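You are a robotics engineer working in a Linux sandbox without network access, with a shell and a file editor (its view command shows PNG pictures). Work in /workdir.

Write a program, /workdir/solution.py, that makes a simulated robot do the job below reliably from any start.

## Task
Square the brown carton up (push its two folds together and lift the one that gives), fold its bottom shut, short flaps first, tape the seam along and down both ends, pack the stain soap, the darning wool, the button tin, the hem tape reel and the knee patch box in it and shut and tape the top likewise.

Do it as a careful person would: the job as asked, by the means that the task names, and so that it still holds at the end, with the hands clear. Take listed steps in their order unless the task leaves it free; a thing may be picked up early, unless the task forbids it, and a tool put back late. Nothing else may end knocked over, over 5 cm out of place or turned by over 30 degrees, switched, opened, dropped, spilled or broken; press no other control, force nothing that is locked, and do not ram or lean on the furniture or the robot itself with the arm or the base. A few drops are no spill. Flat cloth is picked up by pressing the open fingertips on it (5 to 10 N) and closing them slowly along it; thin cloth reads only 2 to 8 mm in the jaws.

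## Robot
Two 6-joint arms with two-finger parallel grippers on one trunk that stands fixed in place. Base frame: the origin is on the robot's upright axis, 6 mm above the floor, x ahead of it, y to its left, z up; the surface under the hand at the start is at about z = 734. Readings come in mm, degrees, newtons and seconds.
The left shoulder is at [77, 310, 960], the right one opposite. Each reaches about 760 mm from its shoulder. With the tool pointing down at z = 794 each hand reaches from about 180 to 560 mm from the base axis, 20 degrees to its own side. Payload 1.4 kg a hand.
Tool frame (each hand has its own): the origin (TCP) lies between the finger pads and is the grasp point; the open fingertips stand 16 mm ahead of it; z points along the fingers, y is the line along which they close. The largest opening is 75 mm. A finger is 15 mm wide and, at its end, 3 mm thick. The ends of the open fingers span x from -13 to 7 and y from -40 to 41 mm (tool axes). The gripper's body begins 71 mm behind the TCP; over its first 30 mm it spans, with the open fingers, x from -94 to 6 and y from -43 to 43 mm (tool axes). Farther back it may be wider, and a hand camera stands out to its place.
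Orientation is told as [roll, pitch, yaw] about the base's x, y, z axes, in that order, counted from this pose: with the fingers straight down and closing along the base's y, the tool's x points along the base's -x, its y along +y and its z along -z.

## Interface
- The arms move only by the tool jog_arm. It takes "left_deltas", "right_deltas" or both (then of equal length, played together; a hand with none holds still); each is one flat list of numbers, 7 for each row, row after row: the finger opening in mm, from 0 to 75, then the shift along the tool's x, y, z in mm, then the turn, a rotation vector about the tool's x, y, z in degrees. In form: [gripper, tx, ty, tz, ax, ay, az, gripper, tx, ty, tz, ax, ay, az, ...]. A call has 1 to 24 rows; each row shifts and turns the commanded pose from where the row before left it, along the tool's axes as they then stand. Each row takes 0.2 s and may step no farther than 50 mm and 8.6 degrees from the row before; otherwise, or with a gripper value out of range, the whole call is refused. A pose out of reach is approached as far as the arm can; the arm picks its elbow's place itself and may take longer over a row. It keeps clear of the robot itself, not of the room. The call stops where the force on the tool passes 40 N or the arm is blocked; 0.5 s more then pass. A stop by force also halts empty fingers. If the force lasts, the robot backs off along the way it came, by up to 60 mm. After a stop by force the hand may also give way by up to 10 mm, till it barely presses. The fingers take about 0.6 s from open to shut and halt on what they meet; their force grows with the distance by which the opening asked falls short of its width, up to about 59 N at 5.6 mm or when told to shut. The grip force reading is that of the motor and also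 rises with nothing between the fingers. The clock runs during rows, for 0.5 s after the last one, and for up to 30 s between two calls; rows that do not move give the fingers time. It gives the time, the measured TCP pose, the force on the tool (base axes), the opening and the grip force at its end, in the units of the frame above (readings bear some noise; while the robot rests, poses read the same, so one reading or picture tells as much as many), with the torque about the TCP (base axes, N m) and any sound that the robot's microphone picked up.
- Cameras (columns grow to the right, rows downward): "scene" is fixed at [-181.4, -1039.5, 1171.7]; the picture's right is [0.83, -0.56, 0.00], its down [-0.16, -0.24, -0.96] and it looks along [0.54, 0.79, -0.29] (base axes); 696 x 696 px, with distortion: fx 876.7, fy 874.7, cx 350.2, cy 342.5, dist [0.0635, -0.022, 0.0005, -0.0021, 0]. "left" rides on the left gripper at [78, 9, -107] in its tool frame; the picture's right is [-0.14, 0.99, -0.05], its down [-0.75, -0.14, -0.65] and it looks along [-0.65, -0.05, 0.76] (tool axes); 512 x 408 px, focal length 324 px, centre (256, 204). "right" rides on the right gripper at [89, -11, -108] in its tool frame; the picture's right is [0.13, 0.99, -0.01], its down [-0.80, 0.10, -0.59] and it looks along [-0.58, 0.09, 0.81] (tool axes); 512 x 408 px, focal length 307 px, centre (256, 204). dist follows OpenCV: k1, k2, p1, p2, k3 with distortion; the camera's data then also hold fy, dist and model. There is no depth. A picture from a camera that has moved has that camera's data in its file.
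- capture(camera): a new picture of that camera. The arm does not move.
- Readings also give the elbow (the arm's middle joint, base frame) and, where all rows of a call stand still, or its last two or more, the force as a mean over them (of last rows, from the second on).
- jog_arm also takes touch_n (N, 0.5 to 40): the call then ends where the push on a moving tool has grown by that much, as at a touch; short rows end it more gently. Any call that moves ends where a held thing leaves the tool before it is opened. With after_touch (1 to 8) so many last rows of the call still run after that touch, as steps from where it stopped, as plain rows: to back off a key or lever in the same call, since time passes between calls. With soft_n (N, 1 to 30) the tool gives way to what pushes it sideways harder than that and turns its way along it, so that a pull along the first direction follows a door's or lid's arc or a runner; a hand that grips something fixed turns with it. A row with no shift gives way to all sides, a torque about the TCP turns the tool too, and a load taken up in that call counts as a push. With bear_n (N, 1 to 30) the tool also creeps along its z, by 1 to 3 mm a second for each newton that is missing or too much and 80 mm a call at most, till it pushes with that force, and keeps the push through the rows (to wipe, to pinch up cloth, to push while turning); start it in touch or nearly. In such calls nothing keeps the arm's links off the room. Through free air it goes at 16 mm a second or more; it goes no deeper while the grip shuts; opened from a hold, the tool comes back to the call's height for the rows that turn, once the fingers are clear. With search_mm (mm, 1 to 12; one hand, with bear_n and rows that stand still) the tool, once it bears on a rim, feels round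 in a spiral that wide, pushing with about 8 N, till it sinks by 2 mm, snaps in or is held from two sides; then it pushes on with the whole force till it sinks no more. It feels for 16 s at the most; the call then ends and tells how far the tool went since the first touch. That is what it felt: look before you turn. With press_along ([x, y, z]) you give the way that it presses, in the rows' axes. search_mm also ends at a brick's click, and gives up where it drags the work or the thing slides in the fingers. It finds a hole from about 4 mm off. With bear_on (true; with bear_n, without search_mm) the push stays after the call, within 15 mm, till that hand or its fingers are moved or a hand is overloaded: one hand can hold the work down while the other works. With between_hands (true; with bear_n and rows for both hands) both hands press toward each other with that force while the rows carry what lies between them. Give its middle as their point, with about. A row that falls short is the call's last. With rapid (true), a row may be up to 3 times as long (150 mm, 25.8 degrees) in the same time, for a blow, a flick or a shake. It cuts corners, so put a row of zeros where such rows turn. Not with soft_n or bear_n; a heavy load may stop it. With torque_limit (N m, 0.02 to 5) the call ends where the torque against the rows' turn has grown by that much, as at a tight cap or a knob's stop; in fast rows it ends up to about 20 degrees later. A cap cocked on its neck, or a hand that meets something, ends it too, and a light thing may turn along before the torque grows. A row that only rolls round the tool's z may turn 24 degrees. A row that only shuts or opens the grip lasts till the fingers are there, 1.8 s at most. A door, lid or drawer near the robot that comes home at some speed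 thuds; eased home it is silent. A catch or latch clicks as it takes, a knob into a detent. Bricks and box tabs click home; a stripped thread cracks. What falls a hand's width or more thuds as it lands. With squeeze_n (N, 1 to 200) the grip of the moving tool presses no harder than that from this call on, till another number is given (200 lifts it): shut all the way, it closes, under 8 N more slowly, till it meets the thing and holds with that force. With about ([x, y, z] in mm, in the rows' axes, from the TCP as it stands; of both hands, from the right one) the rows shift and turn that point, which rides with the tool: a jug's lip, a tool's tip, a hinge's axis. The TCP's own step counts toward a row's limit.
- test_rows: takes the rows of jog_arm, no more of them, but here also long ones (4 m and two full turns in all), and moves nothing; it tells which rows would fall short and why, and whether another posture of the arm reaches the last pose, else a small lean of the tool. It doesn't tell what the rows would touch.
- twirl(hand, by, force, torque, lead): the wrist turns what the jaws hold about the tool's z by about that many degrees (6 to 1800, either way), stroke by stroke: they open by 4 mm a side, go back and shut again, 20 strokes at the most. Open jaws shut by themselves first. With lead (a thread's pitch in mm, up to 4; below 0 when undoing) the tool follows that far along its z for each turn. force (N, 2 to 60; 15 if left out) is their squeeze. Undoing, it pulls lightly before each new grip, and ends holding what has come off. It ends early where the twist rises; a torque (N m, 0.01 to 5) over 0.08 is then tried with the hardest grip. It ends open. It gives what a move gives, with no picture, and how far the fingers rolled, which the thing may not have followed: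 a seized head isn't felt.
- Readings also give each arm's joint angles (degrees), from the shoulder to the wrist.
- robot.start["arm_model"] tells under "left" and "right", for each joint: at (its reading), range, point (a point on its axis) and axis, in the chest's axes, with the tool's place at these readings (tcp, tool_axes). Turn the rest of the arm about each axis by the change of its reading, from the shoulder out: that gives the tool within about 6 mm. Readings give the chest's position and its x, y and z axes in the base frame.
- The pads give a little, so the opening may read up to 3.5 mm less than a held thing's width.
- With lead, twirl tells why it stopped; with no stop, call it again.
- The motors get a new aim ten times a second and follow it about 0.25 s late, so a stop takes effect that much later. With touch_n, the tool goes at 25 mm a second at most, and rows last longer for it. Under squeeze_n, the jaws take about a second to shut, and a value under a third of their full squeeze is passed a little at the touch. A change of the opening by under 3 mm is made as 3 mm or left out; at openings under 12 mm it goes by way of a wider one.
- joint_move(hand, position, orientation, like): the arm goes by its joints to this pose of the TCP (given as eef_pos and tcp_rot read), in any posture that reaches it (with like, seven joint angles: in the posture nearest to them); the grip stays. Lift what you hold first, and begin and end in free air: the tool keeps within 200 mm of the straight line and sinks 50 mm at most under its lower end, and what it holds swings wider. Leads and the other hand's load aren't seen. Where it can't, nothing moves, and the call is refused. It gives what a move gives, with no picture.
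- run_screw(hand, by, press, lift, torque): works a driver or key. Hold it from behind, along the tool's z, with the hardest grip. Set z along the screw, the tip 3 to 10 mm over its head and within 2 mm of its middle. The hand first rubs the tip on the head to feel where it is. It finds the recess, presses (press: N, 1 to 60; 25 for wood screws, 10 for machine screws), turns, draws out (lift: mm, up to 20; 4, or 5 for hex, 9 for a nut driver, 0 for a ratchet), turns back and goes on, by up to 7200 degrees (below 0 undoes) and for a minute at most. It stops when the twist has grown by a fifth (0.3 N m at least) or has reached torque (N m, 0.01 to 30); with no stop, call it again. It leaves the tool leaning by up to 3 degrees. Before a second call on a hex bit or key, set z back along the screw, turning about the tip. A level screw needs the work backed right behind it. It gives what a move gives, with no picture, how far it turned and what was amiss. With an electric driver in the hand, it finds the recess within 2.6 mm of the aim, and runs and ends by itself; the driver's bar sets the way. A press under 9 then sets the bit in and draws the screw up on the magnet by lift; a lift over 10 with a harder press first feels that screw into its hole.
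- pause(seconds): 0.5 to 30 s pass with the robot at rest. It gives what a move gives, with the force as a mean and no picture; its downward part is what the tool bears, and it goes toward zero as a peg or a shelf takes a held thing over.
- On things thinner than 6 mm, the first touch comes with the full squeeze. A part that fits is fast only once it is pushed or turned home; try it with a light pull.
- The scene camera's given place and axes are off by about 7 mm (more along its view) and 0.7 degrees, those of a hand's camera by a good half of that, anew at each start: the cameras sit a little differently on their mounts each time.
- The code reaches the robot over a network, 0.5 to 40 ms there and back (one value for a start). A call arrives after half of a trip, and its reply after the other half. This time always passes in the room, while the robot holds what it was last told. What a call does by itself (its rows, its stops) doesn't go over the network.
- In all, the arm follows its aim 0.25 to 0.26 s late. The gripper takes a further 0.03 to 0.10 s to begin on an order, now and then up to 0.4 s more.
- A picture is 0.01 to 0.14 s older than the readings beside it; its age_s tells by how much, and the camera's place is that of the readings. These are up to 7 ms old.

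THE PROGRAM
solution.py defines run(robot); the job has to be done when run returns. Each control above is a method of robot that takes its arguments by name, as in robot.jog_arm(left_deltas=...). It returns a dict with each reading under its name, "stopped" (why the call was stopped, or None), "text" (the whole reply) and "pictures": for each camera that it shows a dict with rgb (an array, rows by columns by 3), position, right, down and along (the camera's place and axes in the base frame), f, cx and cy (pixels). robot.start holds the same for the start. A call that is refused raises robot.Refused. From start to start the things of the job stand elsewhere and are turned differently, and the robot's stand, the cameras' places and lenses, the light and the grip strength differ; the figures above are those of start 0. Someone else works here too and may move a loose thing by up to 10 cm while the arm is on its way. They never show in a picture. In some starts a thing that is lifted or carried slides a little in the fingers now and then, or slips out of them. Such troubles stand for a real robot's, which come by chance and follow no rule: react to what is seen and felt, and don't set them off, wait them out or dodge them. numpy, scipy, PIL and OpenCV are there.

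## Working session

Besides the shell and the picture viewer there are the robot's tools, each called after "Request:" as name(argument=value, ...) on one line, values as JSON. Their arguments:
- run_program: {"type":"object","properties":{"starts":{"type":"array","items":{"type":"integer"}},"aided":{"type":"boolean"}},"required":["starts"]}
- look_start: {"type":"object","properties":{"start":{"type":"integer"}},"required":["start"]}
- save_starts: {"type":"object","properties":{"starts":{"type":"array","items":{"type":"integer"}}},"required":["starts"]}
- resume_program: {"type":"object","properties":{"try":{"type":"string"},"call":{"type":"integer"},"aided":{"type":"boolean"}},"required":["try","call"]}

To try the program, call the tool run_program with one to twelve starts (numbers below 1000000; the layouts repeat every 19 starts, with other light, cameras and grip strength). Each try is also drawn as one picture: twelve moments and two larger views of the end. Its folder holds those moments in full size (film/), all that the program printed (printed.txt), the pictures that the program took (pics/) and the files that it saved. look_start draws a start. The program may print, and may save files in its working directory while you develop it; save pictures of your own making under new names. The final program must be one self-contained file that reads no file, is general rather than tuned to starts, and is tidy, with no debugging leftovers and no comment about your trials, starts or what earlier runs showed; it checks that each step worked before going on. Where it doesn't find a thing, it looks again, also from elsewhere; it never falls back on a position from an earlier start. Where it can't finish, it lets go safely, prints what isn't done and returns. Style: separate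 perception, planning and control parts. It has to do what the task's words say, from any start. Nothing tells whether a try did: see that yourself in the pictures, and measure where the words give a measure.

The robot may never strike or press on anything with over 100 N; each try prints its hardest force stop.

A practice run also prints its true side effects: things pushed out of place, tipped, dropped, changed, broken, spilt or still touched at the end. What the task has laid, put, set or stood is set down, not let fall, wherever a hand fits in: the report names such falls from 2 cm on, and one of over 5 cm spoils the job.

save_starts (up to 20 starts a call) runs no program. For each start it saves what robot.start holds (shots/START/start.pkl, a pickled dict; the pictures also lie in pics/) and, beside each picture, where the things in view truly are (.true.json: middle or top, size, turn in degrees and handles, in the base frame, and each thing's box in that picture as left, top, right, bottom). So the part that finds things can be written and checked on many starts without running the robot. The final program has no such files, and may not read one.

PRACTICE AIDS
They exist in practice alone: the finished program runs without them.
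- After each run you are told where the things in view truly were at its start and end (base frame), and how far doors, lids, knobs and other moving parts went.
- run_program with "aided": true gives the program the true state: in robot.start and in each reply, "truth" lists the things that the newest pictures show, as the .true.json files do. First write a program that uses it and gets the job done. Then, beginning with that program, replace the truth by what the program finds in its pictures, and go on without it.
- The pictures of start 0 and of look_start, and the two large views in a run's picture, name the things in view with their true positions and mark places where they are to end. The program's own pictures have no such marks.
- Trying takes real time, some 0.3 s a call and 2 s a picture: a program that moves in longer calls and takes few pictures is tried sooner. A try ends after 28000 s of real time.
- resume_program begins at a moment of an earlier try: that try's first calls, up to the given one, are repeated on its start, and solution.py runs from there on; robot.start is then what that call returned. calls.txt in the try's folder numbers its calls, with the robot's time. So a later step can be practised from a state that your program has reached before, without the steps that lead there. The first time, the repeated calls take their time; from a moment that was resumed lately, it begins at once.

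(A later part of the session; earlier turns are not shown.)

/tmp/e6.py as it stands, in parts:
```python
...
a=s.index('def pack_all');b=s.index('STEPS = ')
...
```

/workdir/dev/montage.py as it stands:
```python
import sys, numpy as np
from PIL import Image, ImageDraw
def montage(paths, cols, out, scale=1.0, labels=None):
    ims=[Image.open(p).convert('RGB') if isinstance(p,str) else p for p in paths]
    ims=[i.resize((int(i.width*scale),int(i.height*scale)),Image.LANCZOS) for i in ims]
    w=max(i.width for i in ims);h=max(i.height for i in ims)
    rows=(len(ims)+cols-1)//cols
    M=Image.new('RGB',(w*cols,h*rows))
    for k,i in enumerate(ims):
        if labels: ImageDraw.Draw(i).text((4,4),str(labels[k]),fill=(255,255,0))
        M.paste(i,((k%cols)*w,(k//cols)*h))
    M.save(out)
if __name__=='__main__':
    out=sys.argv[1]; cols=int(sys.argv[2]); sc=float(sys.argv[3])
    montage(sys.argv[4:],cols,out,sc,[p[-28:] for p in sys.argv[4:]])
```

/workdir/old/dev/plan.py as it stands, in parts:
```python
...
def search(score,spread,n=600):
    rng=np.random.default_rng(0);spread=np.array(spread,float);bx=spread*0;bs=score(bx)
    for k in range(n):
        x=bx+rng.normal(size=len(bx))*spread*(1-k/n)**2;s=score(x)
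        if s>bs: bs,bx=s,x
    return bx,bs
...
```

```bash
cd /workdir && sed -n '1,25p;497,650p' src/55_plans.py; for s in 264 265; do python3 - <<EOF
import glob,os
d='/workdir/runs/123_start$s'
L=[l.split() for l in open(d+'/calls.txt') if l[0].isdigit()]
cap=[(int(l[0]),l[1]) for l in L if l[3]=='capture']
fs=sorted(glob.glob(d+'/pics/*.png'),key=lambda f:int(os.path.basename(f).split('_')[0]))[3:]
print($s,' '.join('%d:%s'%(c,os.path.basename(f)[:5]) for (c,t),f in zip(cap,fs) if 400<c<700))
EOF
done
```

```text
# ============================================================== planning: looking

PARKED = {'left': vec(5, -20, 10, 70, 0, 0), 'right': vec(-25, -20, 10, 70, 0, 0)}
TABLE_AT_MOST = 770
PAST_FINGERS = 10       # how far from the middle of a picture its open part lies
WHOLE_FINGERS, BUT_TIPS, BUT_PADS = 20, 0, -30


def room(scene, hand, opening, keep=WHOLE_FINGERS, without=None):
    """Space of a hand at work, without the carton; keep tells how much of the fingers must stay clear."""
    balls = hand_balls(hand, opening)
    return Space(hand, balls[balls[:, 2] < keep], scene.floor, scene.blocks(without))


def settle(score, spread, start, what, at_least=-6, **search):
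    x, best = best_of(score, spread, np.array(start, float), **search)
    if best < at_least:
        raise Trouble(f'no posture was found to {what}')
    return x


def pointing(azimuth, pitch, roll=0):
    return turn('z', azimuth) @ turn('y', 90 + pitch) @ turn('z', roll)


# ============================================================== planning: the goods

Pick = namedtuple('Pick', 'hand way grip opening strained', defaults=(False,))

# Places along the carton, across it away from the robot, and above its floor. What stands tall is in the middle,
# where the short flaps pass it as they are creased.
SLOTS = {'stain soap': (-11, 31, 0), 'darning wool': (-7, -32, 0), 'button tin': (70, 20, 0),
         'hem tape reel': (-5, -33, 40), 'knee patch box': (-6, 33, 28)}
OUT_OF_CARTON = 25, 25, 30, 40, 40, 40
BERTH = 14      # that a hand gives the open flaps when it works beside the carton


def grip_on(thing, tilt):
    """The tool in a thing's frame, tilted about the line along which it closes."""
    return shift(0, 0, abs(thing.half[2] - 14)) @ turn('y', 180 + tilt) @ shift(2, 0, -9)


def wide_opening(thing):
    return min(max(thing.width + 18, 55), 75)


def plan_way_up(scene, hand, thing, tool):
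    """A hand's way up from a lying thing."""
    return way_out(room(scene, hand, wide_opening(thing), BUT_PADS, thing.name), tool, Z, (35, 45))


def resting(thing, lean, tip):
    """A thing's pose, counted from its place at rest, when it stands tilted on an edge."""
    return shift(0, 0, thing.half[1] * np.abs(sin(lean)) + thing.half[0] * np.abs(sin(tip))) @ spin(vec(lean, tip, 0))


def plan_putting_back(scene, hand, held):
    """The way up from where a held thing lay; it is set down tilted or turned only if the arm needs that."""
    def tool(x):
        there = scene.things[held.name].pose @ turn('z', x[..., 2])
        return there @ resting(held, x[..., 0], x[..., 1]) @ inv(held.pose)

    x = best_of(lambda x: np.minimum(joint_room(inverse(hand, tool(x))), 2) - .2 * np.abs(x).sum(1), (4, 4, 6))[0]
    return plan_way_up(scene, hand, held, tool(x))


def stretch(hand, tools):
    """How far the elbow is opened beyond where the arm moves true."""
    return over(-inverse(hand, tools)[..., 2], 28)


def among_goods(scene, hand, opening, thing, berth):
    """Space of a hand down at one of the goods, where the fingers' sloping backs may meet its neighbours."""
    backs = [(x, side * (opening / 2 + 2), z, 6) for side in (1, -1) for x, z in ((-13, -5), (-24, -21))]
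    blocks = [block for block in scene.blocks(thing.name) if block.paint != 'wood']
    return Space(hand, np.r_[hand_balls(hand, opening), backs], scene.floor - 10,
                 blocks + widened(scene.carton.blocks(), berth))


def failed_near(scene, thing, spot):
    """About how often the right hand has gone for a thing at this spot in vain."""
    return sum(over(1, norm(place(spot) - tried) / 60) for tried in scene.picked_at[thing.name])


def plan_pick(scene, hand, thing, tilt=None):
    """How a hand takes a thing, with that tilt if one is given and as wide as there is room; None if it cannot."""
    def askew(x):
        return wrap(x[..., 2], 180) * (not thing.round)

    def grip(x):
        spun = x[..., 2] - askew(x) + np.clip(askew(x), -most_askew, most_askew)
        return turn('z', spun), grip_on(thing, x[..., 0] if tilt is None else tilt + 0 * x[..., 0])

    def tool(x):
        spun, held = grip(x)
        return thing.pose @ spun @ turn('x', x[..., 1]) @ held

    def score(space, x):
        cost = np.abs(x[:, :2]) @ (.03, .25) + over(np.abs(x[:, :2]), (35, 12)).sum(1) + .12 * stretch(hand, tool(x))
        return space.least(tool(x), shift(0, 0, 30) @ tool(x), enough=6) - cost - .01 * most_askew * np.abs(askew(x))

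    outside = not scene.holds(thing)
    most_askew = 0 if outside else 16       # the walls leave the hand little room to turn
    for spare, berth, needed in ((26, BERTH, 1), (20, BERTH, 0), (15, BERTH, -3), (20, BERTH / 3, 0), (15, 0, -3)):
        opening = min(thing.width + spare, 75)
        space = among_goods(scene, hand, opening, thing, berth * outside)
        x, best = best_of(partial(score, space), (15, 6, 120))
        if space.ease(tool(x)) > needed and best > -10:
            strained = (stretch(hand, tool(x)) > 12 or abs(x[1]) > 6 or berth < BERTH
                        or failed_near(scene, thing, thing.pose) > 1.3)
            first, *further = (35, 40) if outside else OUT_OF_CARTON
            way = np.r_[[tool(x)], way_out(space, shift(first * Z) @ tool(x), Z, further)]
            return Pick(hand, way, grip(x)[1], opening, strained and outside)
    return None


def stowing_tilt(thing):
    """The tilt of the grip at which the hand fits in the carton over a thing's place."""
    return (7 - SLOTS[thing.name][0]) / 1.77


def plan_stowing(scene, held):
    """The right hand's way from the held thing's place in the carton up into the open."""
    carton, (along, across, up) = scene.carton, SLOTS[held.name]
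    bottom = carton.pose @ turn('z', 180 * (carton.pose[0, 1] < 0)) @ shift(0, 0, 6 - HEIGHT / 2)
    slot = bottom @ shift(along, across, up + held.half[2])
    shaft = [Block(block.pose @ shift(0, 60, 0), block.half + (0, 60, 0))
             for k in range(4) for block in (carton.wall_block(k), carton.flap_block(k))]
    space = replace(room(scene, 'right', held.width, BUT_TIPS), blocks=shaft)
    beside = [block for block in scene.blocks(held.name) if block.pose[2, 3] + block.half[2] > slot[2, 3]]
    balls = held.balls()

    def tool(x):
        return slot @ shift(x[..., 2], x[..., 3], 0) @ resting(held, x[..., 0], x[..., 1]) @ inv(held.pose)

    def score(x):
        free = (block_distance(apply(tool(x), balls[:, :3]), beside) - balls[:, 3]).min(1)
        cost = .1 * np.abs(x).sum(1) + over(np.abs(x), (10, 10, 10, 5)).sum(1)
        return space.least(tool(x), enough=10) - over(9, free) - cost

    x = settle(score, (6, 3, 4, 3), (0, 0, 0, 0), f'put the {held.name} in the carton', -15, rounds=7)
    return way_out(space, tool(x), Z, OUT_OF_CARTON)


def plan_handing_on(scene, thing, tilt):
    """A pick, and the way up from a free place where the thing can be left for the right hand to take well."""
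    giver = 'right' if scene.holds(thing) else 'left'
    tray, pick = scene.things[TRAY], plan_pick(scene, giver, thing)
    if pick is None:
        raise Trouble(f'the {thing.name} is out of reach')
    footprint = list(product(np.linspace(-1, 1, 7), np.linspace(-1, 1, 4), [0])) * thing.half

    def spot(x):
        flat = shift(x[..., 0], x[..., 1], 0) @ turn('z', x[..., 2])
        outside = (np.abs(apply(inv(tray.pose) @ flat, footprint)[..., :2]) - tray.half[:2]).max(-1)
        on_tray = outside.max(-1) < 0
        margin = np.where(on_tray, 8 - outside.max(-1), outside.min(-1))
        return shift(0, 0, scene.floor + on_tray * 2 * tray.half[2] + thing.half[2]) @ flat, margin

    def giving(x):
        return spot(x)[0] @ resting(thing, x[..., 3], x[..., 4]) @ pick.grip

    def score(own, right, x):
        there, margin = spot(x)
        grips = [there @ turn('z', spun) @ grip_on(thing, tilt) for spun in (0, 180)]
        taking = [right.least(tools, enough=10) - .3 * stretch('right', tools) for tools in grips]
        free = block_distance(apply(there, footprint), own.blocks).min(1) - 8
        ease = np.min([own.least(giving(x)), np.max(taking, 0), margin, free], 0) - 3 * failed_near(scene, thing, there)
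        return ease - over(350, x[:, 0]) - .3 * np.abs(x[:, 3:]).sum(1) - .1 * stretch(giver, giving(x))

    def option(berth):
        spaces = [among_goods(scene, hand, 72, thing, berth) for hand in (giver, 'right')]
        x, best = best_of(partial(score, *spaces), (70, 70, 120, 3, 3), vec(420, 10, 0, 0, 0), count=1000)
        return best + berth / 2 * (best > -1), spaces[0], x

    best, space, x = max(map(option, (BERTH, BERTH / 3)), key=lambda found: found[0])
    if best < -5:
        raise Trouble(f'no place was found to hand the {thing.name} on')
    return pick, way_out(space, giving(x), Z, (35, 40))
264 410:460_l 411:461_r 413:463_l 414:464_r 423:473_l 424:474_r 426:477_l 428:479_l 429:480_r 431:482_l 433:484_l 435:486_l 437:488_l 439:490_l 441:492_l 443:494_l 444:495_r 446:497_l 448:499_l 450:501_l 452:503_l 454:506_l 456:508_l 458:510_l 459:511_r 461:513_l 463:515_l 465:517_l 467:519_l 469:521_l 471:523_l 473:525_l 474:526_r 476:528_l 478:530_l 480:532_l 482:534_l 484:537_l 486:539_l 488:541_l 489:542_r 491:544_l 493:546_l 495:548_l 497:550_l 499:552_l 501:554_l 503:556_l 504:557_r 506:559_l 508:561_l 510:563_l 512:565_l 514:567_l 516:570_l 519:573_l 537:591_l 542:597_r 555:610_r 556:611_r 568:624_r 572:628_l 576:632_r 587:643_r 588:644_r 600:657_r 605:662_l 610:667_r 619:677_l 620:678_r 622:680_l 624:682_l 626:684_l 628:686_l 630:688_l 647:705_l 652:711_r 665:724_r 666:725_r 678:737_r 682:742_l 684:744_l
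265 414:464_l 415:465_r 417:467_l 418:468_r 427:477_l 428:478_r 430:480_l 432:482_l 449:500_l 453:504_r 462:514_l 463:515_r 465:517_l 467:519_l 469:521_l 471:523_l 473:525_l 475:527_l 477:529_l 478:530_r 480:532_l 482:534_l 484:536_l 486:538_l 488:540_l 490:543_l 492:545_l 493:546_r 495:548_l 497:550_l 499:552_l 501:554_l 503:556_l 505:558_l 507:560_l 508:561_r 510:563_l 512:565_l 514:567_l 516:569_l 518:571_l 520:573_l 522:575_l 523:576_r 525:579_l 527:581_l 529:583_l 531:585_l 533:587_l 535:589_l 537:591_l 538:592_r 540:594_l 542:596_l 544:598_l 546:600_l 548:602_l 550:604_l 555:609_r 568:623_r 569:624_r 579:634_r 581:637_l 585:641_r 597:653_r 598:654_r 609:666_r 611:668_l 615:672_r 628:685_r 629:686_r 639:697_r 641:699_l 644:702_l 662:720_l 666:725_r 677:736_r 678:737_r 689:748_r 694:754_l 696:756_l
```

Request:
save_starts(starts=[259,262,264,265])

```text
shots/259: start.pkl, pics/000_scene.true.json, pics/000_right.true.json, pics/000_left.true.json
shots/262: start.pkl, pics/000_scene.true.json, pics/000_right.true.json, pics/000_left.true.json
shots/264: start.pkl, pics/000_scene.true.json, pics/000_right.true.json, pics/000_left.true.json
shots/265: start.pkl, pics/000_scene.true.json, pics/000_right.true.json, pics/000_left.true.json
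```

```bash
cd /workdir && python3 - <<'EOF'
import sys,glob
sys.path.insert(0,'/workdir/dev')
from montage import *
fs=[glob.glob('/workdir/runs/123_start%d/pics/%03d_*.png'%a)[0] for a in [(264,477),(264,570),(264,591),(264,662),(264,667),(264,680),(265,480),(265,482),(265,500),(265,504),(265,517),(265,699)]]
montage([Image.open(f).rotate(180).resize((420,335)) for f in fs],4,'/workdir/view/a.png',1,[f[-22:] for f in fs])
EOF
```

```text
(no output)
```

View /workdir/view/a.png

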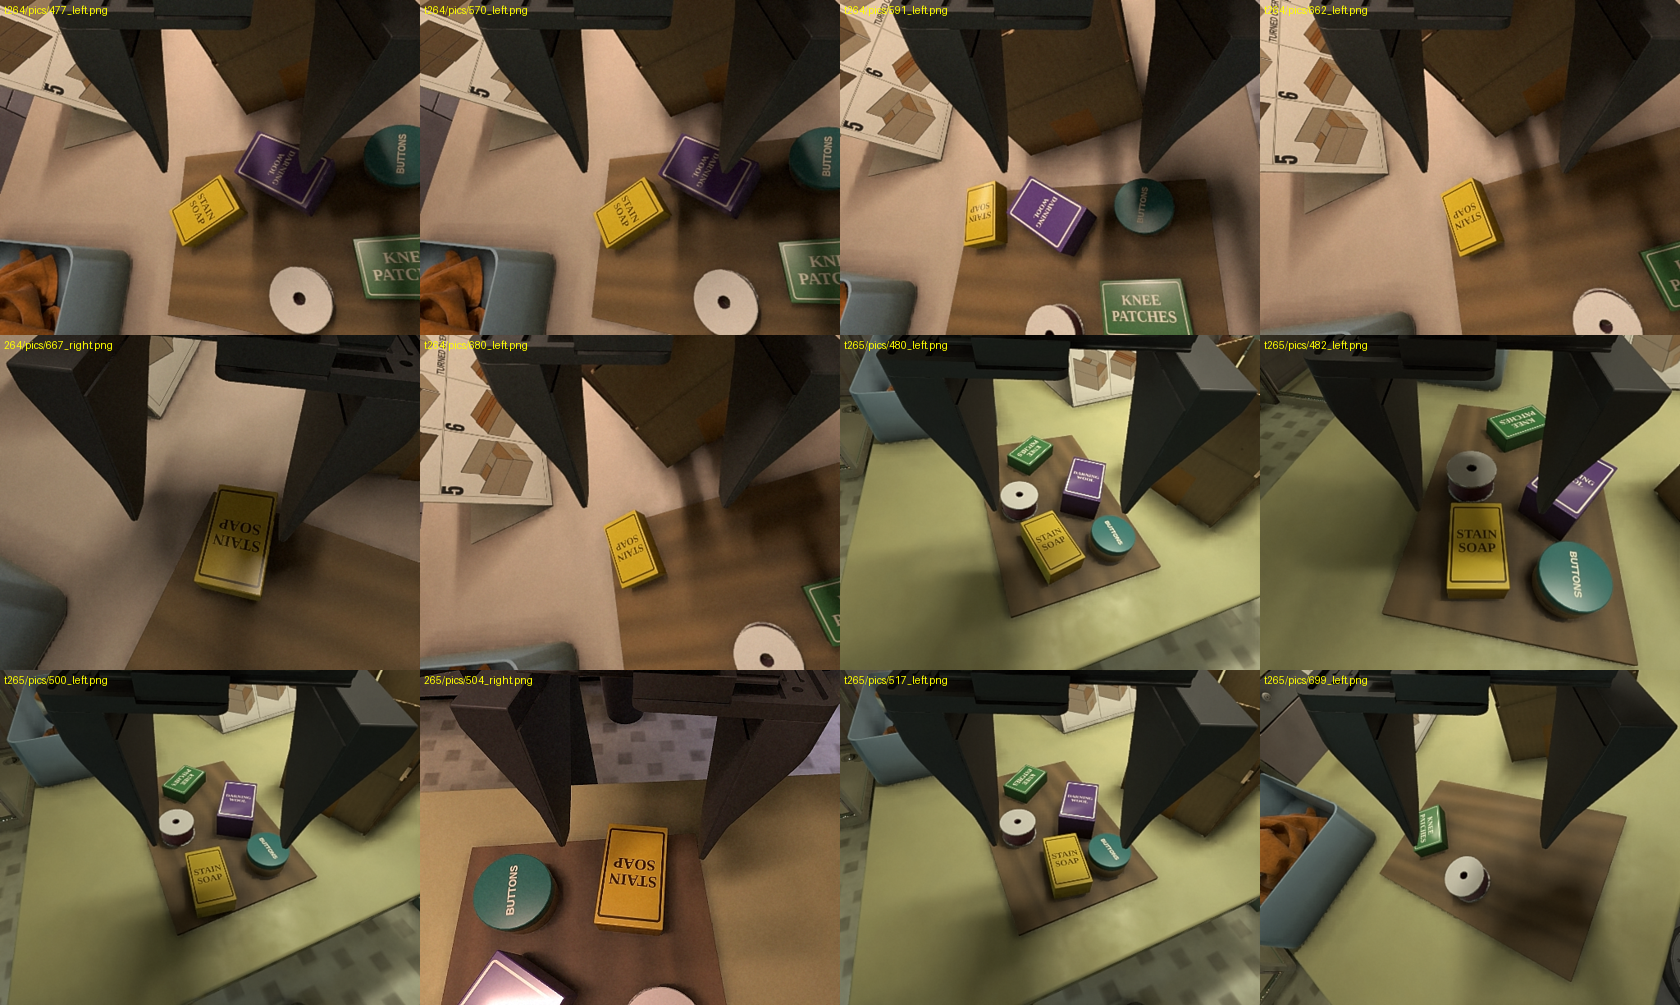

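```bash
cd /workdir && python3 - <<'EOF'
import sys,glob,os,json,numpy as np,cv2
sys.path.insert(0,'/workdir/dev')
from montage import *
d='/workdir/runs/123_start262'
L=[l.split() for l in open(d+'/calls.txt') if l[0].isdigit()]
cap=[(int(l[0]),l[1]) for l in L if l[3]=='capture']
fs=sorted(glob.glob(d+'/pics/*.png'),key=lambda f:int(os.path.basename(f).split('_')[0]))[3:]
print(' '.join('%d(%s):%s'%(c,t,os.path.basename(f)[:5]) for (c,t),f in zip(cap,fs) if 50<c<200))
ims=[Image.open(f).crop((100,170,420,400)).resize((440,316),Image.LANCZOS) for f in sorted(glob.glob(d+'/film/*.png'))]
montage(ims,4,'/workdir/view/a.png',1,[os.path.basename(f) for f in sorted(glob.glob(d+'/film/*.png'))])
print(Image.open(sorted(glob.glob(d+'/film/*.png'))[0]).size)
EOF
sed -n '83,192p' src/55_plans.py; sed -n 1,95p src/80_carton.py
```

```text
52(100.2):065_r 54(103.5):068_r 56(107.1):070_r 58(110.1):073_r 61(116.8):077_r 63(119.6):079_r 65(122.8):081_r 70(154.6):088_l 71(154.6):089_r 94(197.6):116_l 95(197.6):117_r 99(209.9):122_l 100(209.9):123_r 123(251.9):149_l 124(251.9):150_r 127(258.9):153_l 128(259.0):154_r 153(311.4):183_l 154(311.4):184_r 157(322.1):187_l 158(322.1):188_r 169(357.9):201_l 170(357.9):202_r 172(364.1):204_l 173(364.1):205_r 195(406.1):229_l 196(406.1):230_r 199(413.7):233_l
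(640, 400)
# ============================================================== planning: the carton

FORK, WIDE_FORK = 45, 70
LEDGE_CORNER = vec(5, -3, 16)
OUTER_TIP, INNER_TIP = TIP - Y * WIDE_FORK / 2, TIP + Y * (FORK / 2 + 1.5)
DOWN = frame(0 * Z, -Z, -Y)
PLANTED_TO = 50


def plan_ledge(scene):
    """The left fingertips beside the strip of the lower long flap that the upper layer leaves bare."""
    space = room(scene, 'left', 0, BUT_PADS).besides([*scene.carton.blocks(), Block(BODY[0].pose, BODY[0].half + 10)])

    def tool(x, y, z):
        return scene.carton.left_fold @ shift(124, y, z) @ pointing(*x.T) @ shift(-LEDGE_CORNER)

    def score(x):
        ease = space.least(tool(x, -136, 0), tool(x, -128, 4), enough=5)
        return ease - np.abs(x - (14, 42, 90)) @ (.08, .15, .3) - over(8, x[:, 0])

    x = settle(score, (10, 6, 5), (14, 42, 90), 'hold the flat carton down', -15)
    return lambda y, z: tool(x, y, z)


def plan_lift(scene):
    """The right hand's outer finger as a ramp under the right fold, near the held flap."""
    space = room(scene, 'right', WIDE_FORK, BUT_PADS)

    def tool(x, corner, out=0, up=0):
        at = shift(LENGTH + (WIDTH - 3) * cos(corner) + out, -100, 1.5 + (WIDTH - 3) * sin(corner) + up)
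        return scene.carton.left_fold @ at @ turn('y', x[..., 0]) @ DOWN @ turn('y', x[..., 1]) @ shift(-OUTER_TIP)

    def score(x):
        return space.least(tool(x[:, None], vec(0, 20, 50), 16, 6), enough=8) - np.abs(x - (35, 0)) @ (.3, .2)

    x = settle(score, (10, 10), (35, 0), 'lift the fold')
    return lambda *where: tool(x, *where)


def plan_squaring(scene):
    """Both hands on the folds, as functions of the corner's angle.

    The left fingertips first stand on the table as a stop. They would jam if they slid on it,
    so they rise up the wall before the carton is slid into the open.
    """
    carton, start = scene.carton, scene.carton.left_fold @ shift(-6, 0, 0)
    rising, sliding, there = np.maximum(PLANTED_TO + vec(0, 12, 46), carton.corner + vec(0, 6, 25))
    nearby = corners_of([block for name in (TRAY, *GOODS) for block in scene.things[name].blocks()])
    for slide in range(50 * (carton.corner < 45), 131, 20):
        goal = shift(490, min(start[1, 3] - slide, -40), start[2, 3]) @ turn('z', -86)
        if block_distance(nearby, carton.lying(goal, 135).blocks()).min() > 40:
            break

    def fold(corner):
        return between(start, goal, np.interp(corner, (sliding, there), (0, 1)))

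    def left(x, corner, out=0, up=0):
        lean = np.maximum(x[..., 0], np.interp(corner, (60, 104), (12, 50)))
        risen = np.interp(corner, (rising, sliding), (0, 14))
        at = fold(corner) @ shift(risen * cos(corner) - 3 - out, 0, risen * sin(corner) + 1 + up)
        return at @ turn('y', -lean) @ DOWN @ turn('y', x[..., 1]) @ shift(-TIP)

    def right(x, corner, out=0, up=0):
        behind = (FORK + 1.5) / cos(20) - np.interp(corner, (0, 100, 135), (0, 3, 12))
        at = fold(corner) @ shift(LENGTH + WIDTH * cos(corner) + out - behind, 0, 2 * BOARD + WIDTH * sin(corner) + up)
        return at @ turn('y', 20) @ DOWN @ turn('y', x[..., 1]) @ shift(-INNER_TIP)

    def choose(hand, tool, opening, last):
        space = room(scene, hand, opening, BUT_PADS)
        corners = np.linspace(carton.corner, last, 6)
        x = settle(lambda x: space.least(tool(x[:, None], corners), tool(x, corners[0], .8 * opening))
                   - np.abs(x - (12, 0)) @ (.2, .1), (10, 20), (12, 0), 'push the folds together', rounds=5)
        return lambda *where: tool(x, *where)

    return choose('left', left, 0, 108), choose('right', right, FORK, 138), fold, carton.lying(goal, 82)


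def plan_standing(scene):
    """Way in, and way of the right hand that stands the carton up by its upper long flap, over the far edge."""
    carton = scene.carton
    stood = scene.standing(carton, *scene.sideways)
    edge = shift(apply(inv(carton.pose) @ carton.flap(3, lower=True), (0, 0, FLAP)))
    raised = np.arange(0, 91, 6.)
    course = between(level(carton.pose @ edge), level(stood.pose @ edge), np.interp(raised, (0, 60), (0, 1)))
    lift = shift(0, 0, np.interp(raised, (0, 10, 55, 63), (0, 14, 14, -2)))
    rolling = carton.moved(lift @ course @ turn('x', 90 - raised) @ inv(edge))
    space = room(scene, 'right', 20)

    def pinch(x, roll):
        return shift(x[..., 2], 0, 42) @ turn('y', 180 + x[..., 3]) @ turn('z', roll) @ shift(-TIP)

    def way(x, roll):
        bend = x[..., 0] + (x[..., 1] - x[..., 0]) * np.interp(raised, (0, 60, 90), (0, .42, 1))
        return rolling.flap(1, bend) @ pinch(x, roll)

    def score(x):
        cost = np.abs(x[:, :4] - (-15, 0, -10, 0)) @ (.15, .6, .2, .1)
        return space.least(way(x[:, None], 180 * (x[:, 4:] > 0))[:, ::3], enough=8) - cost + 8

    x = settle(score, (8, 5, 5, 10, 1), (-28, 8, -10, 0, 0), 'stand the carton up')
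    poses = way(x, 180 * (x[4] > 0))
    astride = shift(apply(carton.flap(1), (x[2], 0, 58)) - place(poses[0])) @ poses[0]
    lying = room(scene, 'right', 60).besides(carton.blocks())
    return way_out(lying, astride, axis(carton.pose, 'z'), (25, 25))[::-1], poses, stood


PINCHED_TO, PRESSED_TO, TUCKED_TO = 57, 125, 149


def fold_gap(angle):
# ============================================================== control: working the carton

def fading(push, *shares):
    return push * vec(*shares)[:, None]


def pin_the_lower_layer(bench, ledge):
    """From the table, bring the left fingertips up to the upper layer's edge and down on the strip under it."""
    left, table = bench.left, bench.left.tip[2]
    low = table - bench.scene.carton.left_fold[2, 3]
    height = low + 6.5
    for _ in range(4):
        bench.move('left', ledge(vec(-135, -129), height), push=0 * Z, rows=2, rest=1)
        bench.move('left', ledge(-116, height + .7 * np.clip(left.miss[2], -5, 5)), rows=4)
        bench.move('left', ledge(-116, low + 3), push=-4 * Z, rows=4)
        on_top, before_it = left.tip[2] > table + 7, norm(left.miss[:2]) > 10
        if not (on_top or before_it):
            bench.move('left', push=-13 * Z, rows=5)
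            return
        height += -2 if on_top else 3
        bench.move('left', ledge(vec(-120, -135), low + 15), push=0 * Z, rows=2)
    raise Trouble('the lower layer was not caught')


def lift_the_fold(bench):
    """Pin the lower layer, push the right fold toward the left one and lift it, so that the carton stays ajar."""
    scene, left, right = bench.scene, bench.left, bench.right
    ledge, ramp, fold = plan_ledge(scene), plan_lift(scene), scene.carton.left_fold
    across, ajar = axis(fold, 'x'), over(scene.carton.corner, 5)
    bench.approach(scene.carton.lying(fold, 18), right=(ramp(0, 10, 30), WIDE_FORK), left=(ledge(-136, 25), 0))
    left.point, right.point = LEDGE_CORNER, OUTER_TIP
    bench.play({'left': Move(ledge(-136, 0), push=-2 * Z), 'right': Move(ramp(0, 10, -2), push=-2 * Z)}, pace=6, rest=1)
    right_low = right.tip[2] - fold[2, 3] - 1.5
    pin_the_lower_layer(bench, ledge)
    pinned = left.tip[2]
    bench.move('right', ramp(ajar, -3, right_low + 4.5), push=-across, pace=4)
    bench.play({'left': Move(push=3 * across - 13 * Z),
                'right': Move(ramp(ajar, -6, right_low + 3), push=-5.5 * across)},
               rows=4)
    lift = 0
    for corner in np.maximum((3, 8, 14, 21, 29, 38, 47), ajar + 3):
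        inward = np.interp(corner, (30, 58), (5.5, 4.5)) * across
        lift = np.clip(lift + .3 * right.miss[2] + (corner < 15), -2, 4)
        bench.play({'left': Move(push=.6 * inward - 13 * Z),
                    'right': Move(ramp(corner, -6, right_low), push=lift * Z - inward)}, pace=6, rows=3)
        if norm(right.miss) > 28 or left.tip[2] > pinned + 6:
            break
    bench.wait(3)
    bench.move('right', ramp(corner * vec(.83, .66, .5, .35), -6), push=fading(right.push, .6, .3, 0, 0), pace=6)
    bench.move('left', push=-2 * Z, rows=3)
    bench.move('right', ramp(.35 * corner, 16, 6))
    bench.move('left', ledge(vec(-132, -138), vec(9, 30)), push=0 * Z)


def push_the_folds_together(bench):
    """Open the carton well past square, so that it springs back to square."""
    scene, left, right = bench.scene, bench.left, bench.right
    on_left, on_right, fold, squared = plan_squaring(scene)
    ajar = scene.carton.corner
    bench.approach(squared, right=(on_right(ajar, 33, 30), FORK), left=(on_left(ajar, 0, 30), 0))
    right.point = INNER_TIP
    bench.play({'left': Move(on_left(ajar), push=-2 * Z), 'right': Move(on_right(ajar, 33), push=-.5 * Z)}, pace=6)
    low = -left.miss[2]

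    def push(corner, left_push, right_push):
        bench.play({'left': Move(on_left(corner, 0, low), push=left_push),
                    'right': Move(on_right(corner), push=right_push)}, pace=6, rows=3)

    across = axis(fold(ajar), 'x')
    push(ajar, across - 2 * Z, -2 * across - .7 * Z)
    left_bias = right_bias = 0 * Z
    for corner in (ajar + 6, ajar + 13, *np.arange(108, ajar + 19, -11.5)[::-1]):
        slope = WIDTH * sin(corner) / (LENGTH - 15 + WIDTH * cos(corner))
        turning = min((corner - ajar) / 4, np.interp(corner, (25, 100), (2.6, 4.2)))
        squeeze, across = turning / (sin(corner) - slope * cos(corner)), axis(fold(corner), 'x')
        backing, planted = squeeze * (1 - .3 * slope) - right_bias @ across, corner < PLANTED_TO + 6
        push(corner, backing * across - 2 * planted * Z + left_bias, right_bias - squeeze * (across + slope * Z))
        if max(norm(left.miss), norm(right.miss)) > 40:
            raise Trouble('the folds did not give')
        if not planted:
            left_bias = left_bias + .5 * left.spring(left.miss)
        right_bias = right_bias + .5 * right.spring(right.miss)

    def onward(corner):
        return Z * cos(corner) - across * sin(corner)

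    def bearing_down(corner, turning):
        return (Z + .2 * across) * np.clip(turning / ((Z + .2 * across) @ onward(corner)), -12, 0)

    turning = right.push @ onward(corner)
    push(corner, 0 * Z, bearing_down(corner, turning))
    scene.carton = scene.carton.lying(fold(corner), corner)
    bench.move('left', way_out(bench.space('left'), left.aim, -axis(left.aim, 'z'), (30, 30)))
    bench.park('left')
    for corner in (116, 124, 132, 138):
```

View /workdir/view/a.png

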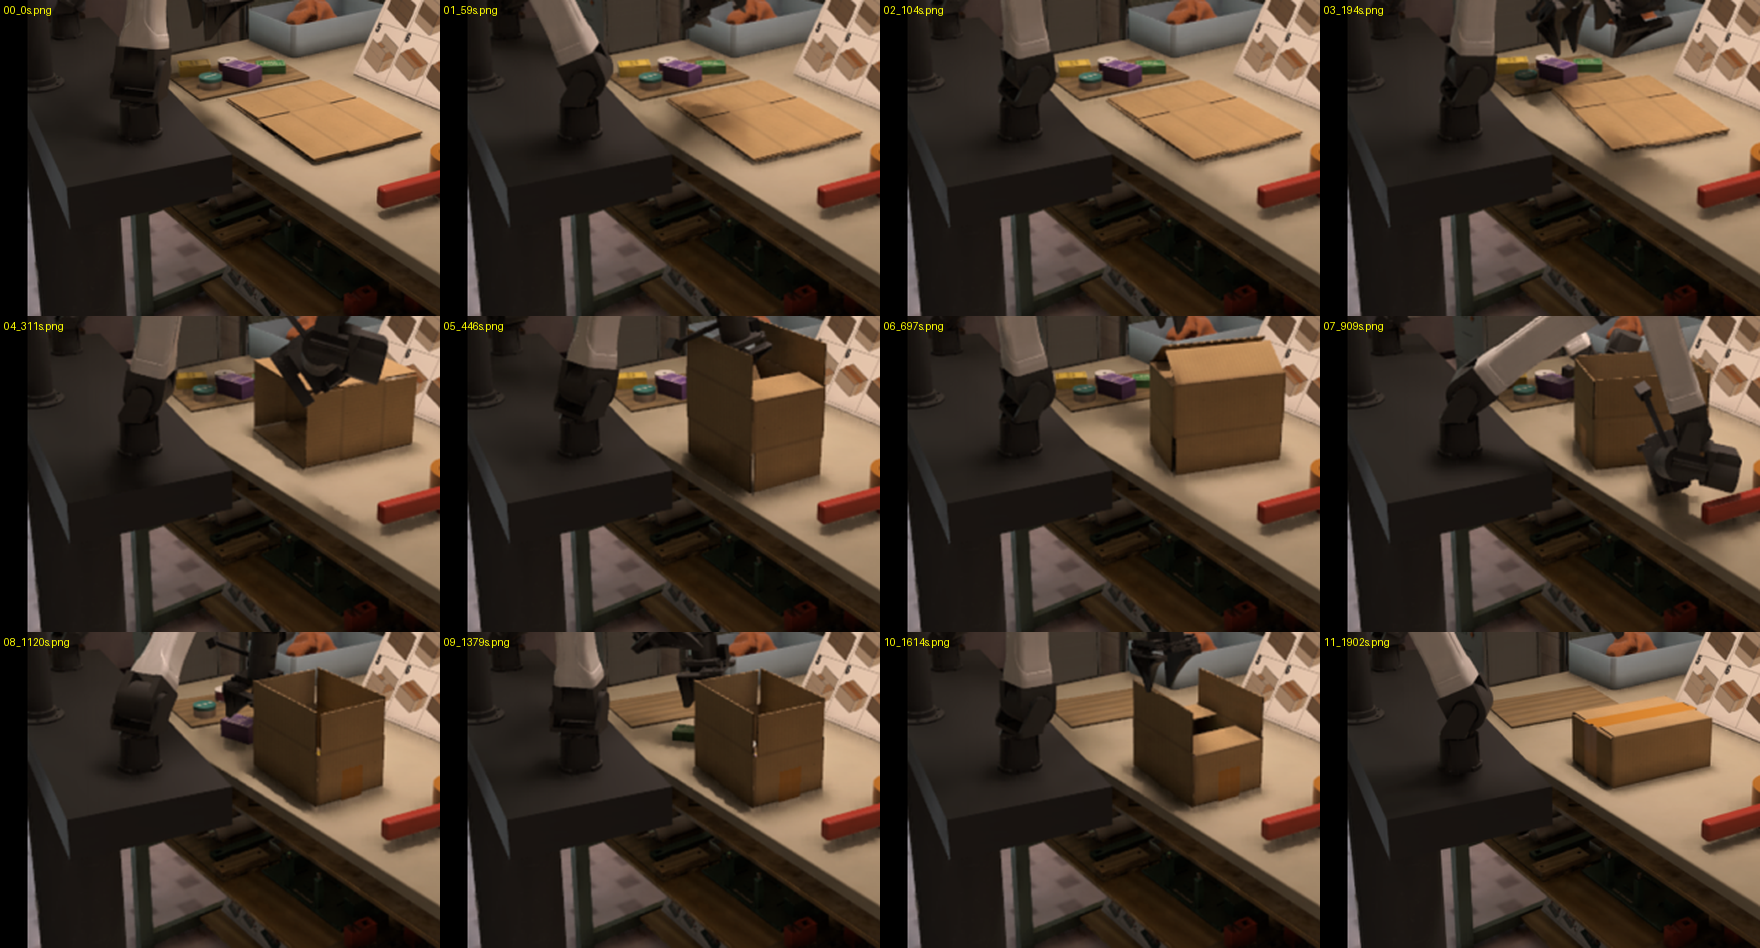

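```bash
cd /workdir && python3 - <<'EOF'
import sys,glob
sys.path.insert(0,'/workdir/dev')
from montage import *
fs=[glob.glob('/workdir/runs/123_start262/pics/%03d_*.png'%a)[0] for a in [88,89,116,117,122,123,149,150]]
montage([Image.open(f).rotate(180).resize((420,335)) for f in fs],4,'/workdir/view/a.png',1,[f[-14:] for f in fs])
EOF
sed -n '70,95p' runs/123_start262/calls.txt | tr '\n' ';'; echo; cat dev/show | head -20; dev/show 122_start254 66 96 200; ls -d runs/1[01]* runs/122* | wc -l
```

```text
70 154.6 s capture;71 154.6 s capture;72 156.7 s jog_arm;73 158.2 s jog_arm;74 159.6 s jog_arm;75 160.9 s jog_arm;76 162.4 s jog_arm;77 163.8 s jog_arm;78 165.1 s jog_arm;79 166.2 s jog_arm;80 167.3 s jog_arm;81 168.5 s jog_arm;82 169.6 s jog_arm;83 170.9 s jog_arm;84 172.3 s jog_arm;85 173.6 s jog_arm;86 177.1 s pause;87 180.9 s jog_arm;88 182.1 s jog_arm;89 183.2 s jog_arm;90 184.7 s jog_arm;91 188.2 s jog_arm;92 193.8 s jog_arm;93 197.6 s jog_arm;94 197.6 s capture;95 197.6 s capture;
#!/bin/bash
# dev/show RUN_startN from to
awk -v a=$2 -v b=$3 '{n=($1=="MARK"||$1=="#")?$2:$1; if(n+0>0)c=n+0; if(c>=a&&c<=b)print}' /workdir/runs/$1/log.txt | sed -E 's/ t0 sq/ sq/; s/ sim.*//; s/ \([0-9.]+s\)//' | cut -c1-${4:-170}
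67 go:48 L[351 -146 765] m[-3 -1 0] F[-1 0 0] g0
69 == still_there C[495 -198 742] y-88 t89 sq2 u[0 0 0 0] 
      true C[499 -198 746] y-88 t90 sq2 u[0 0 0 0]
70 lift_the:32 L[356 -136 736] m[2 -5 2] F[2 -3 -5] g0 R[402 -393 738] m[-1 0 -1] F[0 0 -2] g70
71 pin_the_:13 L[368 -138 741] m[-4 -3 3] F[-2 2 3] g0
72 pin_the_:14 C[505 -198 746] y-91 t90 sq2 u[0 0 0 0] L[377 -139 744] m[1 -1 1] F[1 -1 -1] g0
73 pin_the_:15 L[377 -141 739] m[0 0 1] F[0 1 -3] g0
74 pin_the_:18 L[377 -141 739] m[1 1 0] F[0 0 -13] g0
75 lift_the:36 R[400 -379 744] m[2 -1 -1] F[0 0 2] g70
76 lift_the:37 L[376 -141 739] m[1 1 1] F[0 -2 -12] g0 R[400 -377 743] m[1 0 -1] F[0 5 1] g71
77 lift_the:44 L[377 -141 739] m[1 0 1] F[0 -3 -12] g0 R[401 -377 744] m[0 0 2] F[0 5 3] g71
78 lift_the:44 C[505 -197 753] y-91 t90 sq8 u[0 0 0 0] L[377 -141 739] m[1 0 1] F[0 -3 -12] g0 R[401 -376 760] m[0 0 -1] F[0 5 4] g71
79 lift_the:44 C[505 -195 763] y-91 t90 sq16 u[0 0 0 0] L[377 -141 739] m[1 0 1] F[0 -3 -12] g0 R[401 -371 780] m[0 -2 -5] F[0 5 4] g71
80 lift_the:44 C[505 -192 772] y-91 t90 sq22 u[0 0 0 0] L[377 -141 739] m[1 0 1] F[0 -3 -12] g0 R[402 -365 796] m[0 -2 -5] F[0 5 1] g71
81 lift_the:44 C[505 -188 779] y-91 t90 sq29 u[0 0 0 0] L[377 -141 739] m[1 0 1] F[0 -3 -13] g0 R[402 -358 811] m[0 -1 -1] F[0 5 0] g71
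82 lift_the:44 C[504 -181 791] y-91 t91 sq39 u[0 0 0 1] L[376 -141 739] m[1 0 1] F[0 -3 -12] g0 R[401 -343 833] m[0 -3 -4] F[0 5 -1] g70
83 lift_the:44 C[504 -173 800] y-91 t92 sq48 u[1 0 0 2] L[377 -140 738] m[1 0 2] F[0 -2 -12] g0 R[400 -327 848] m[1 -3 -2] F[0 4 -2] g70
85 lift_the:49 C[505 -194 765] y-91 t90 sq17 u[-1 0 0 0] R[403 -372 782] m[-2 1 -2] F[0 0 0] g70
86 lift_the:50 C[505 -195 764] y-91 t90 sq16 u[-1 0 0 0] L[378 -141 740] m[0 0 0] F[0 1 -1] g0
87 lift_the:51 R[402 -392 786] m[0 -1 1] F[0 -1 2] g70
88 lift_the:52 L[357 -142 767] m[-1 1 1] F[-2 2 2] g0
89 go:48 R[359 -286 976] m[0 0 1] F[0 0 0] g73
91 go:48 L[372 12 1007] m[0 1 2] F[0 0 1] g74
93 == find_carton C[501 -194 760] y-91 t89 sq17 u[0 0 0 0] 
      true C[505 -195 764] y-91 t90 sq16 u[-1 0 0 0]
MARK 93 open_the_carton
94 go:48 R[497 -378 806] m[2 1 1] F[0 0 0] g45
95 go:48 L[506 -5 766] m[-1 1 1] F[0 0 -1] g0
95
```

View /workdir/view/a.png

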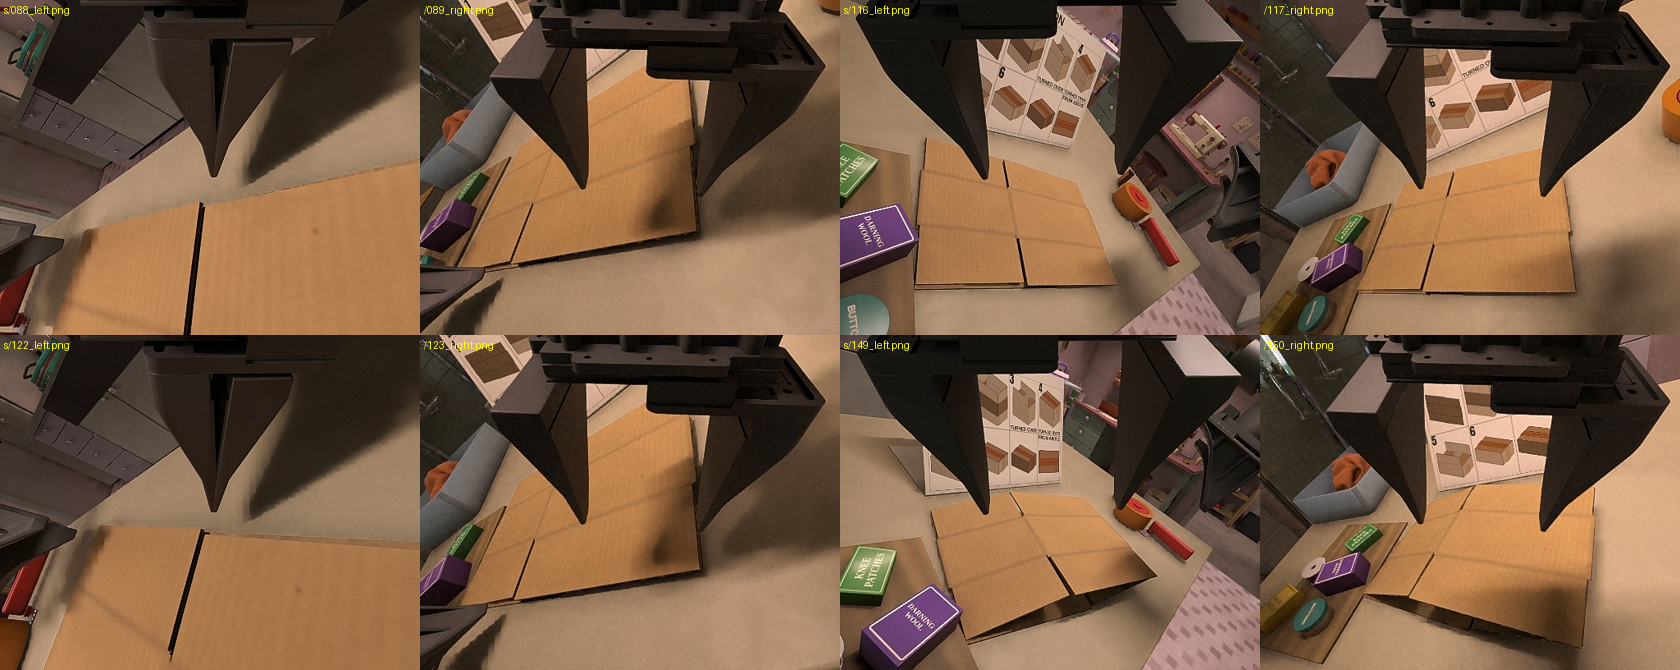

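```bash
cd /workdir && python3 - <<'EOF'
import glob,re,os
n=0;bad=[]
for f in sorted(glob.glob('runs/*/log.txt')):
    if int(f[5:8])<74: continue
    T=open(f).read().split('\n');k=[i for i,l in enumerate(T) if re.search(r'lift_the:3[12] ',l)]
    if not k: continue
    n+=1
    for i in k:
        seg=[]
        for l in T[i-3:]:
            if 'find_carton' in l and len(seg)>5: break
            seg.append(l)
        C=[tuple(map(int,m)) for l in seg for m in re.findall(r'C\[(-?\d+) (-?\d+) (-?\d+)\] y-?\d+ (?:t-?\d+ )?sq(\d+)',l) if '==' not in l]
        if C and (C[-1][3]<9 or abs(C[-1][1]-C[0][1])>15): bad.append((f,T[i].split()[0],C[0],C[-1],max(c[3] for c in C)))
print(n)
for b in bad: print(b)
# unaided: count of pauses before 330 s
for d in sorted(glob.glob('runs/*_start*')):
    if d[5:8] in('082','087','109','116','123'):
        L=[l.split() for l in open(d+'/calls.txt') if l[0].isdigit()]
        p=[int(l[0]) for l in L if l[3]=='pause' and int(l[0])<150]
        if len(p)!=2 or p[1]-p[0]<27: print(d,p)
EOF
```

```text
105
('runs/075_start75/log.txt', '68', (438, -353, 746, 2), (438, -337, 765, 17), 46)
('runs/077_start124/log.txt', '75', (536, -197, 746, 2), (537, -180, 767, 18), 49)
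('runs/080_start132/log.txt', '72', (435, -353, 750, 2), (439, -337, 771, 18), 48)
('runs/115_start226/log.txt', '69', (470, -343, 755, 2), (486, -321, 755, 2), 2)
('runs/115_start228/log.txt', '72', (519, -210, 740, 2), (528, -182, 739, 2), 2)
runs/082_start142 [86]
runs/082_start143 [87]
runs/082_start144 [82]
runs/082_start145 [86]
runs/082_start146 [85]
runs/082_start147 [86]
runs/082_start148 [86]
runs/082_start149 [84]
runs/087_start150 [88]
runs/087_start151 [89]
runs/087_start152 [86]
runs/087_start153 [86]
runs/087_start154 [88]
runs/087_start155 [83]
runs/087_start156 [88]
runs/087_start157 [90]
runs/109_start204 [88]
runs/109_start205 [86]
runs/109_start206 [86]
runs/109_start207 [88]
runs/109_start208 [88]
runs/109_start209 [85]
runs/109_start210 [85]
runs/109_start211 [89]
runs/109_start212 [85]
runs/109_start213 [85]
runs/116_start235 [84]
runs/116_start236 [85]
runs/116_start237 [86]
runs/116_start238 [90]
runs/116_start239 [90]
runs/116_start241 [84]
runs/116_start242 [87]
runs/116_start243 [85]
runs/116_start244 [88]
runs/116_start245 [86]
runs/116_start246 [89]
runs/123_start255 [85]
runs/123_start256 [90]
runs/123_start257 [88]
runs/123_start258 [88]
runs/123_start259 [88]
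runs/123_start261 [85]
runs/123_start263 [86]
runs/123_start264 [87]
runs/123_start265 [88]
runs/123_start266 [89]
```

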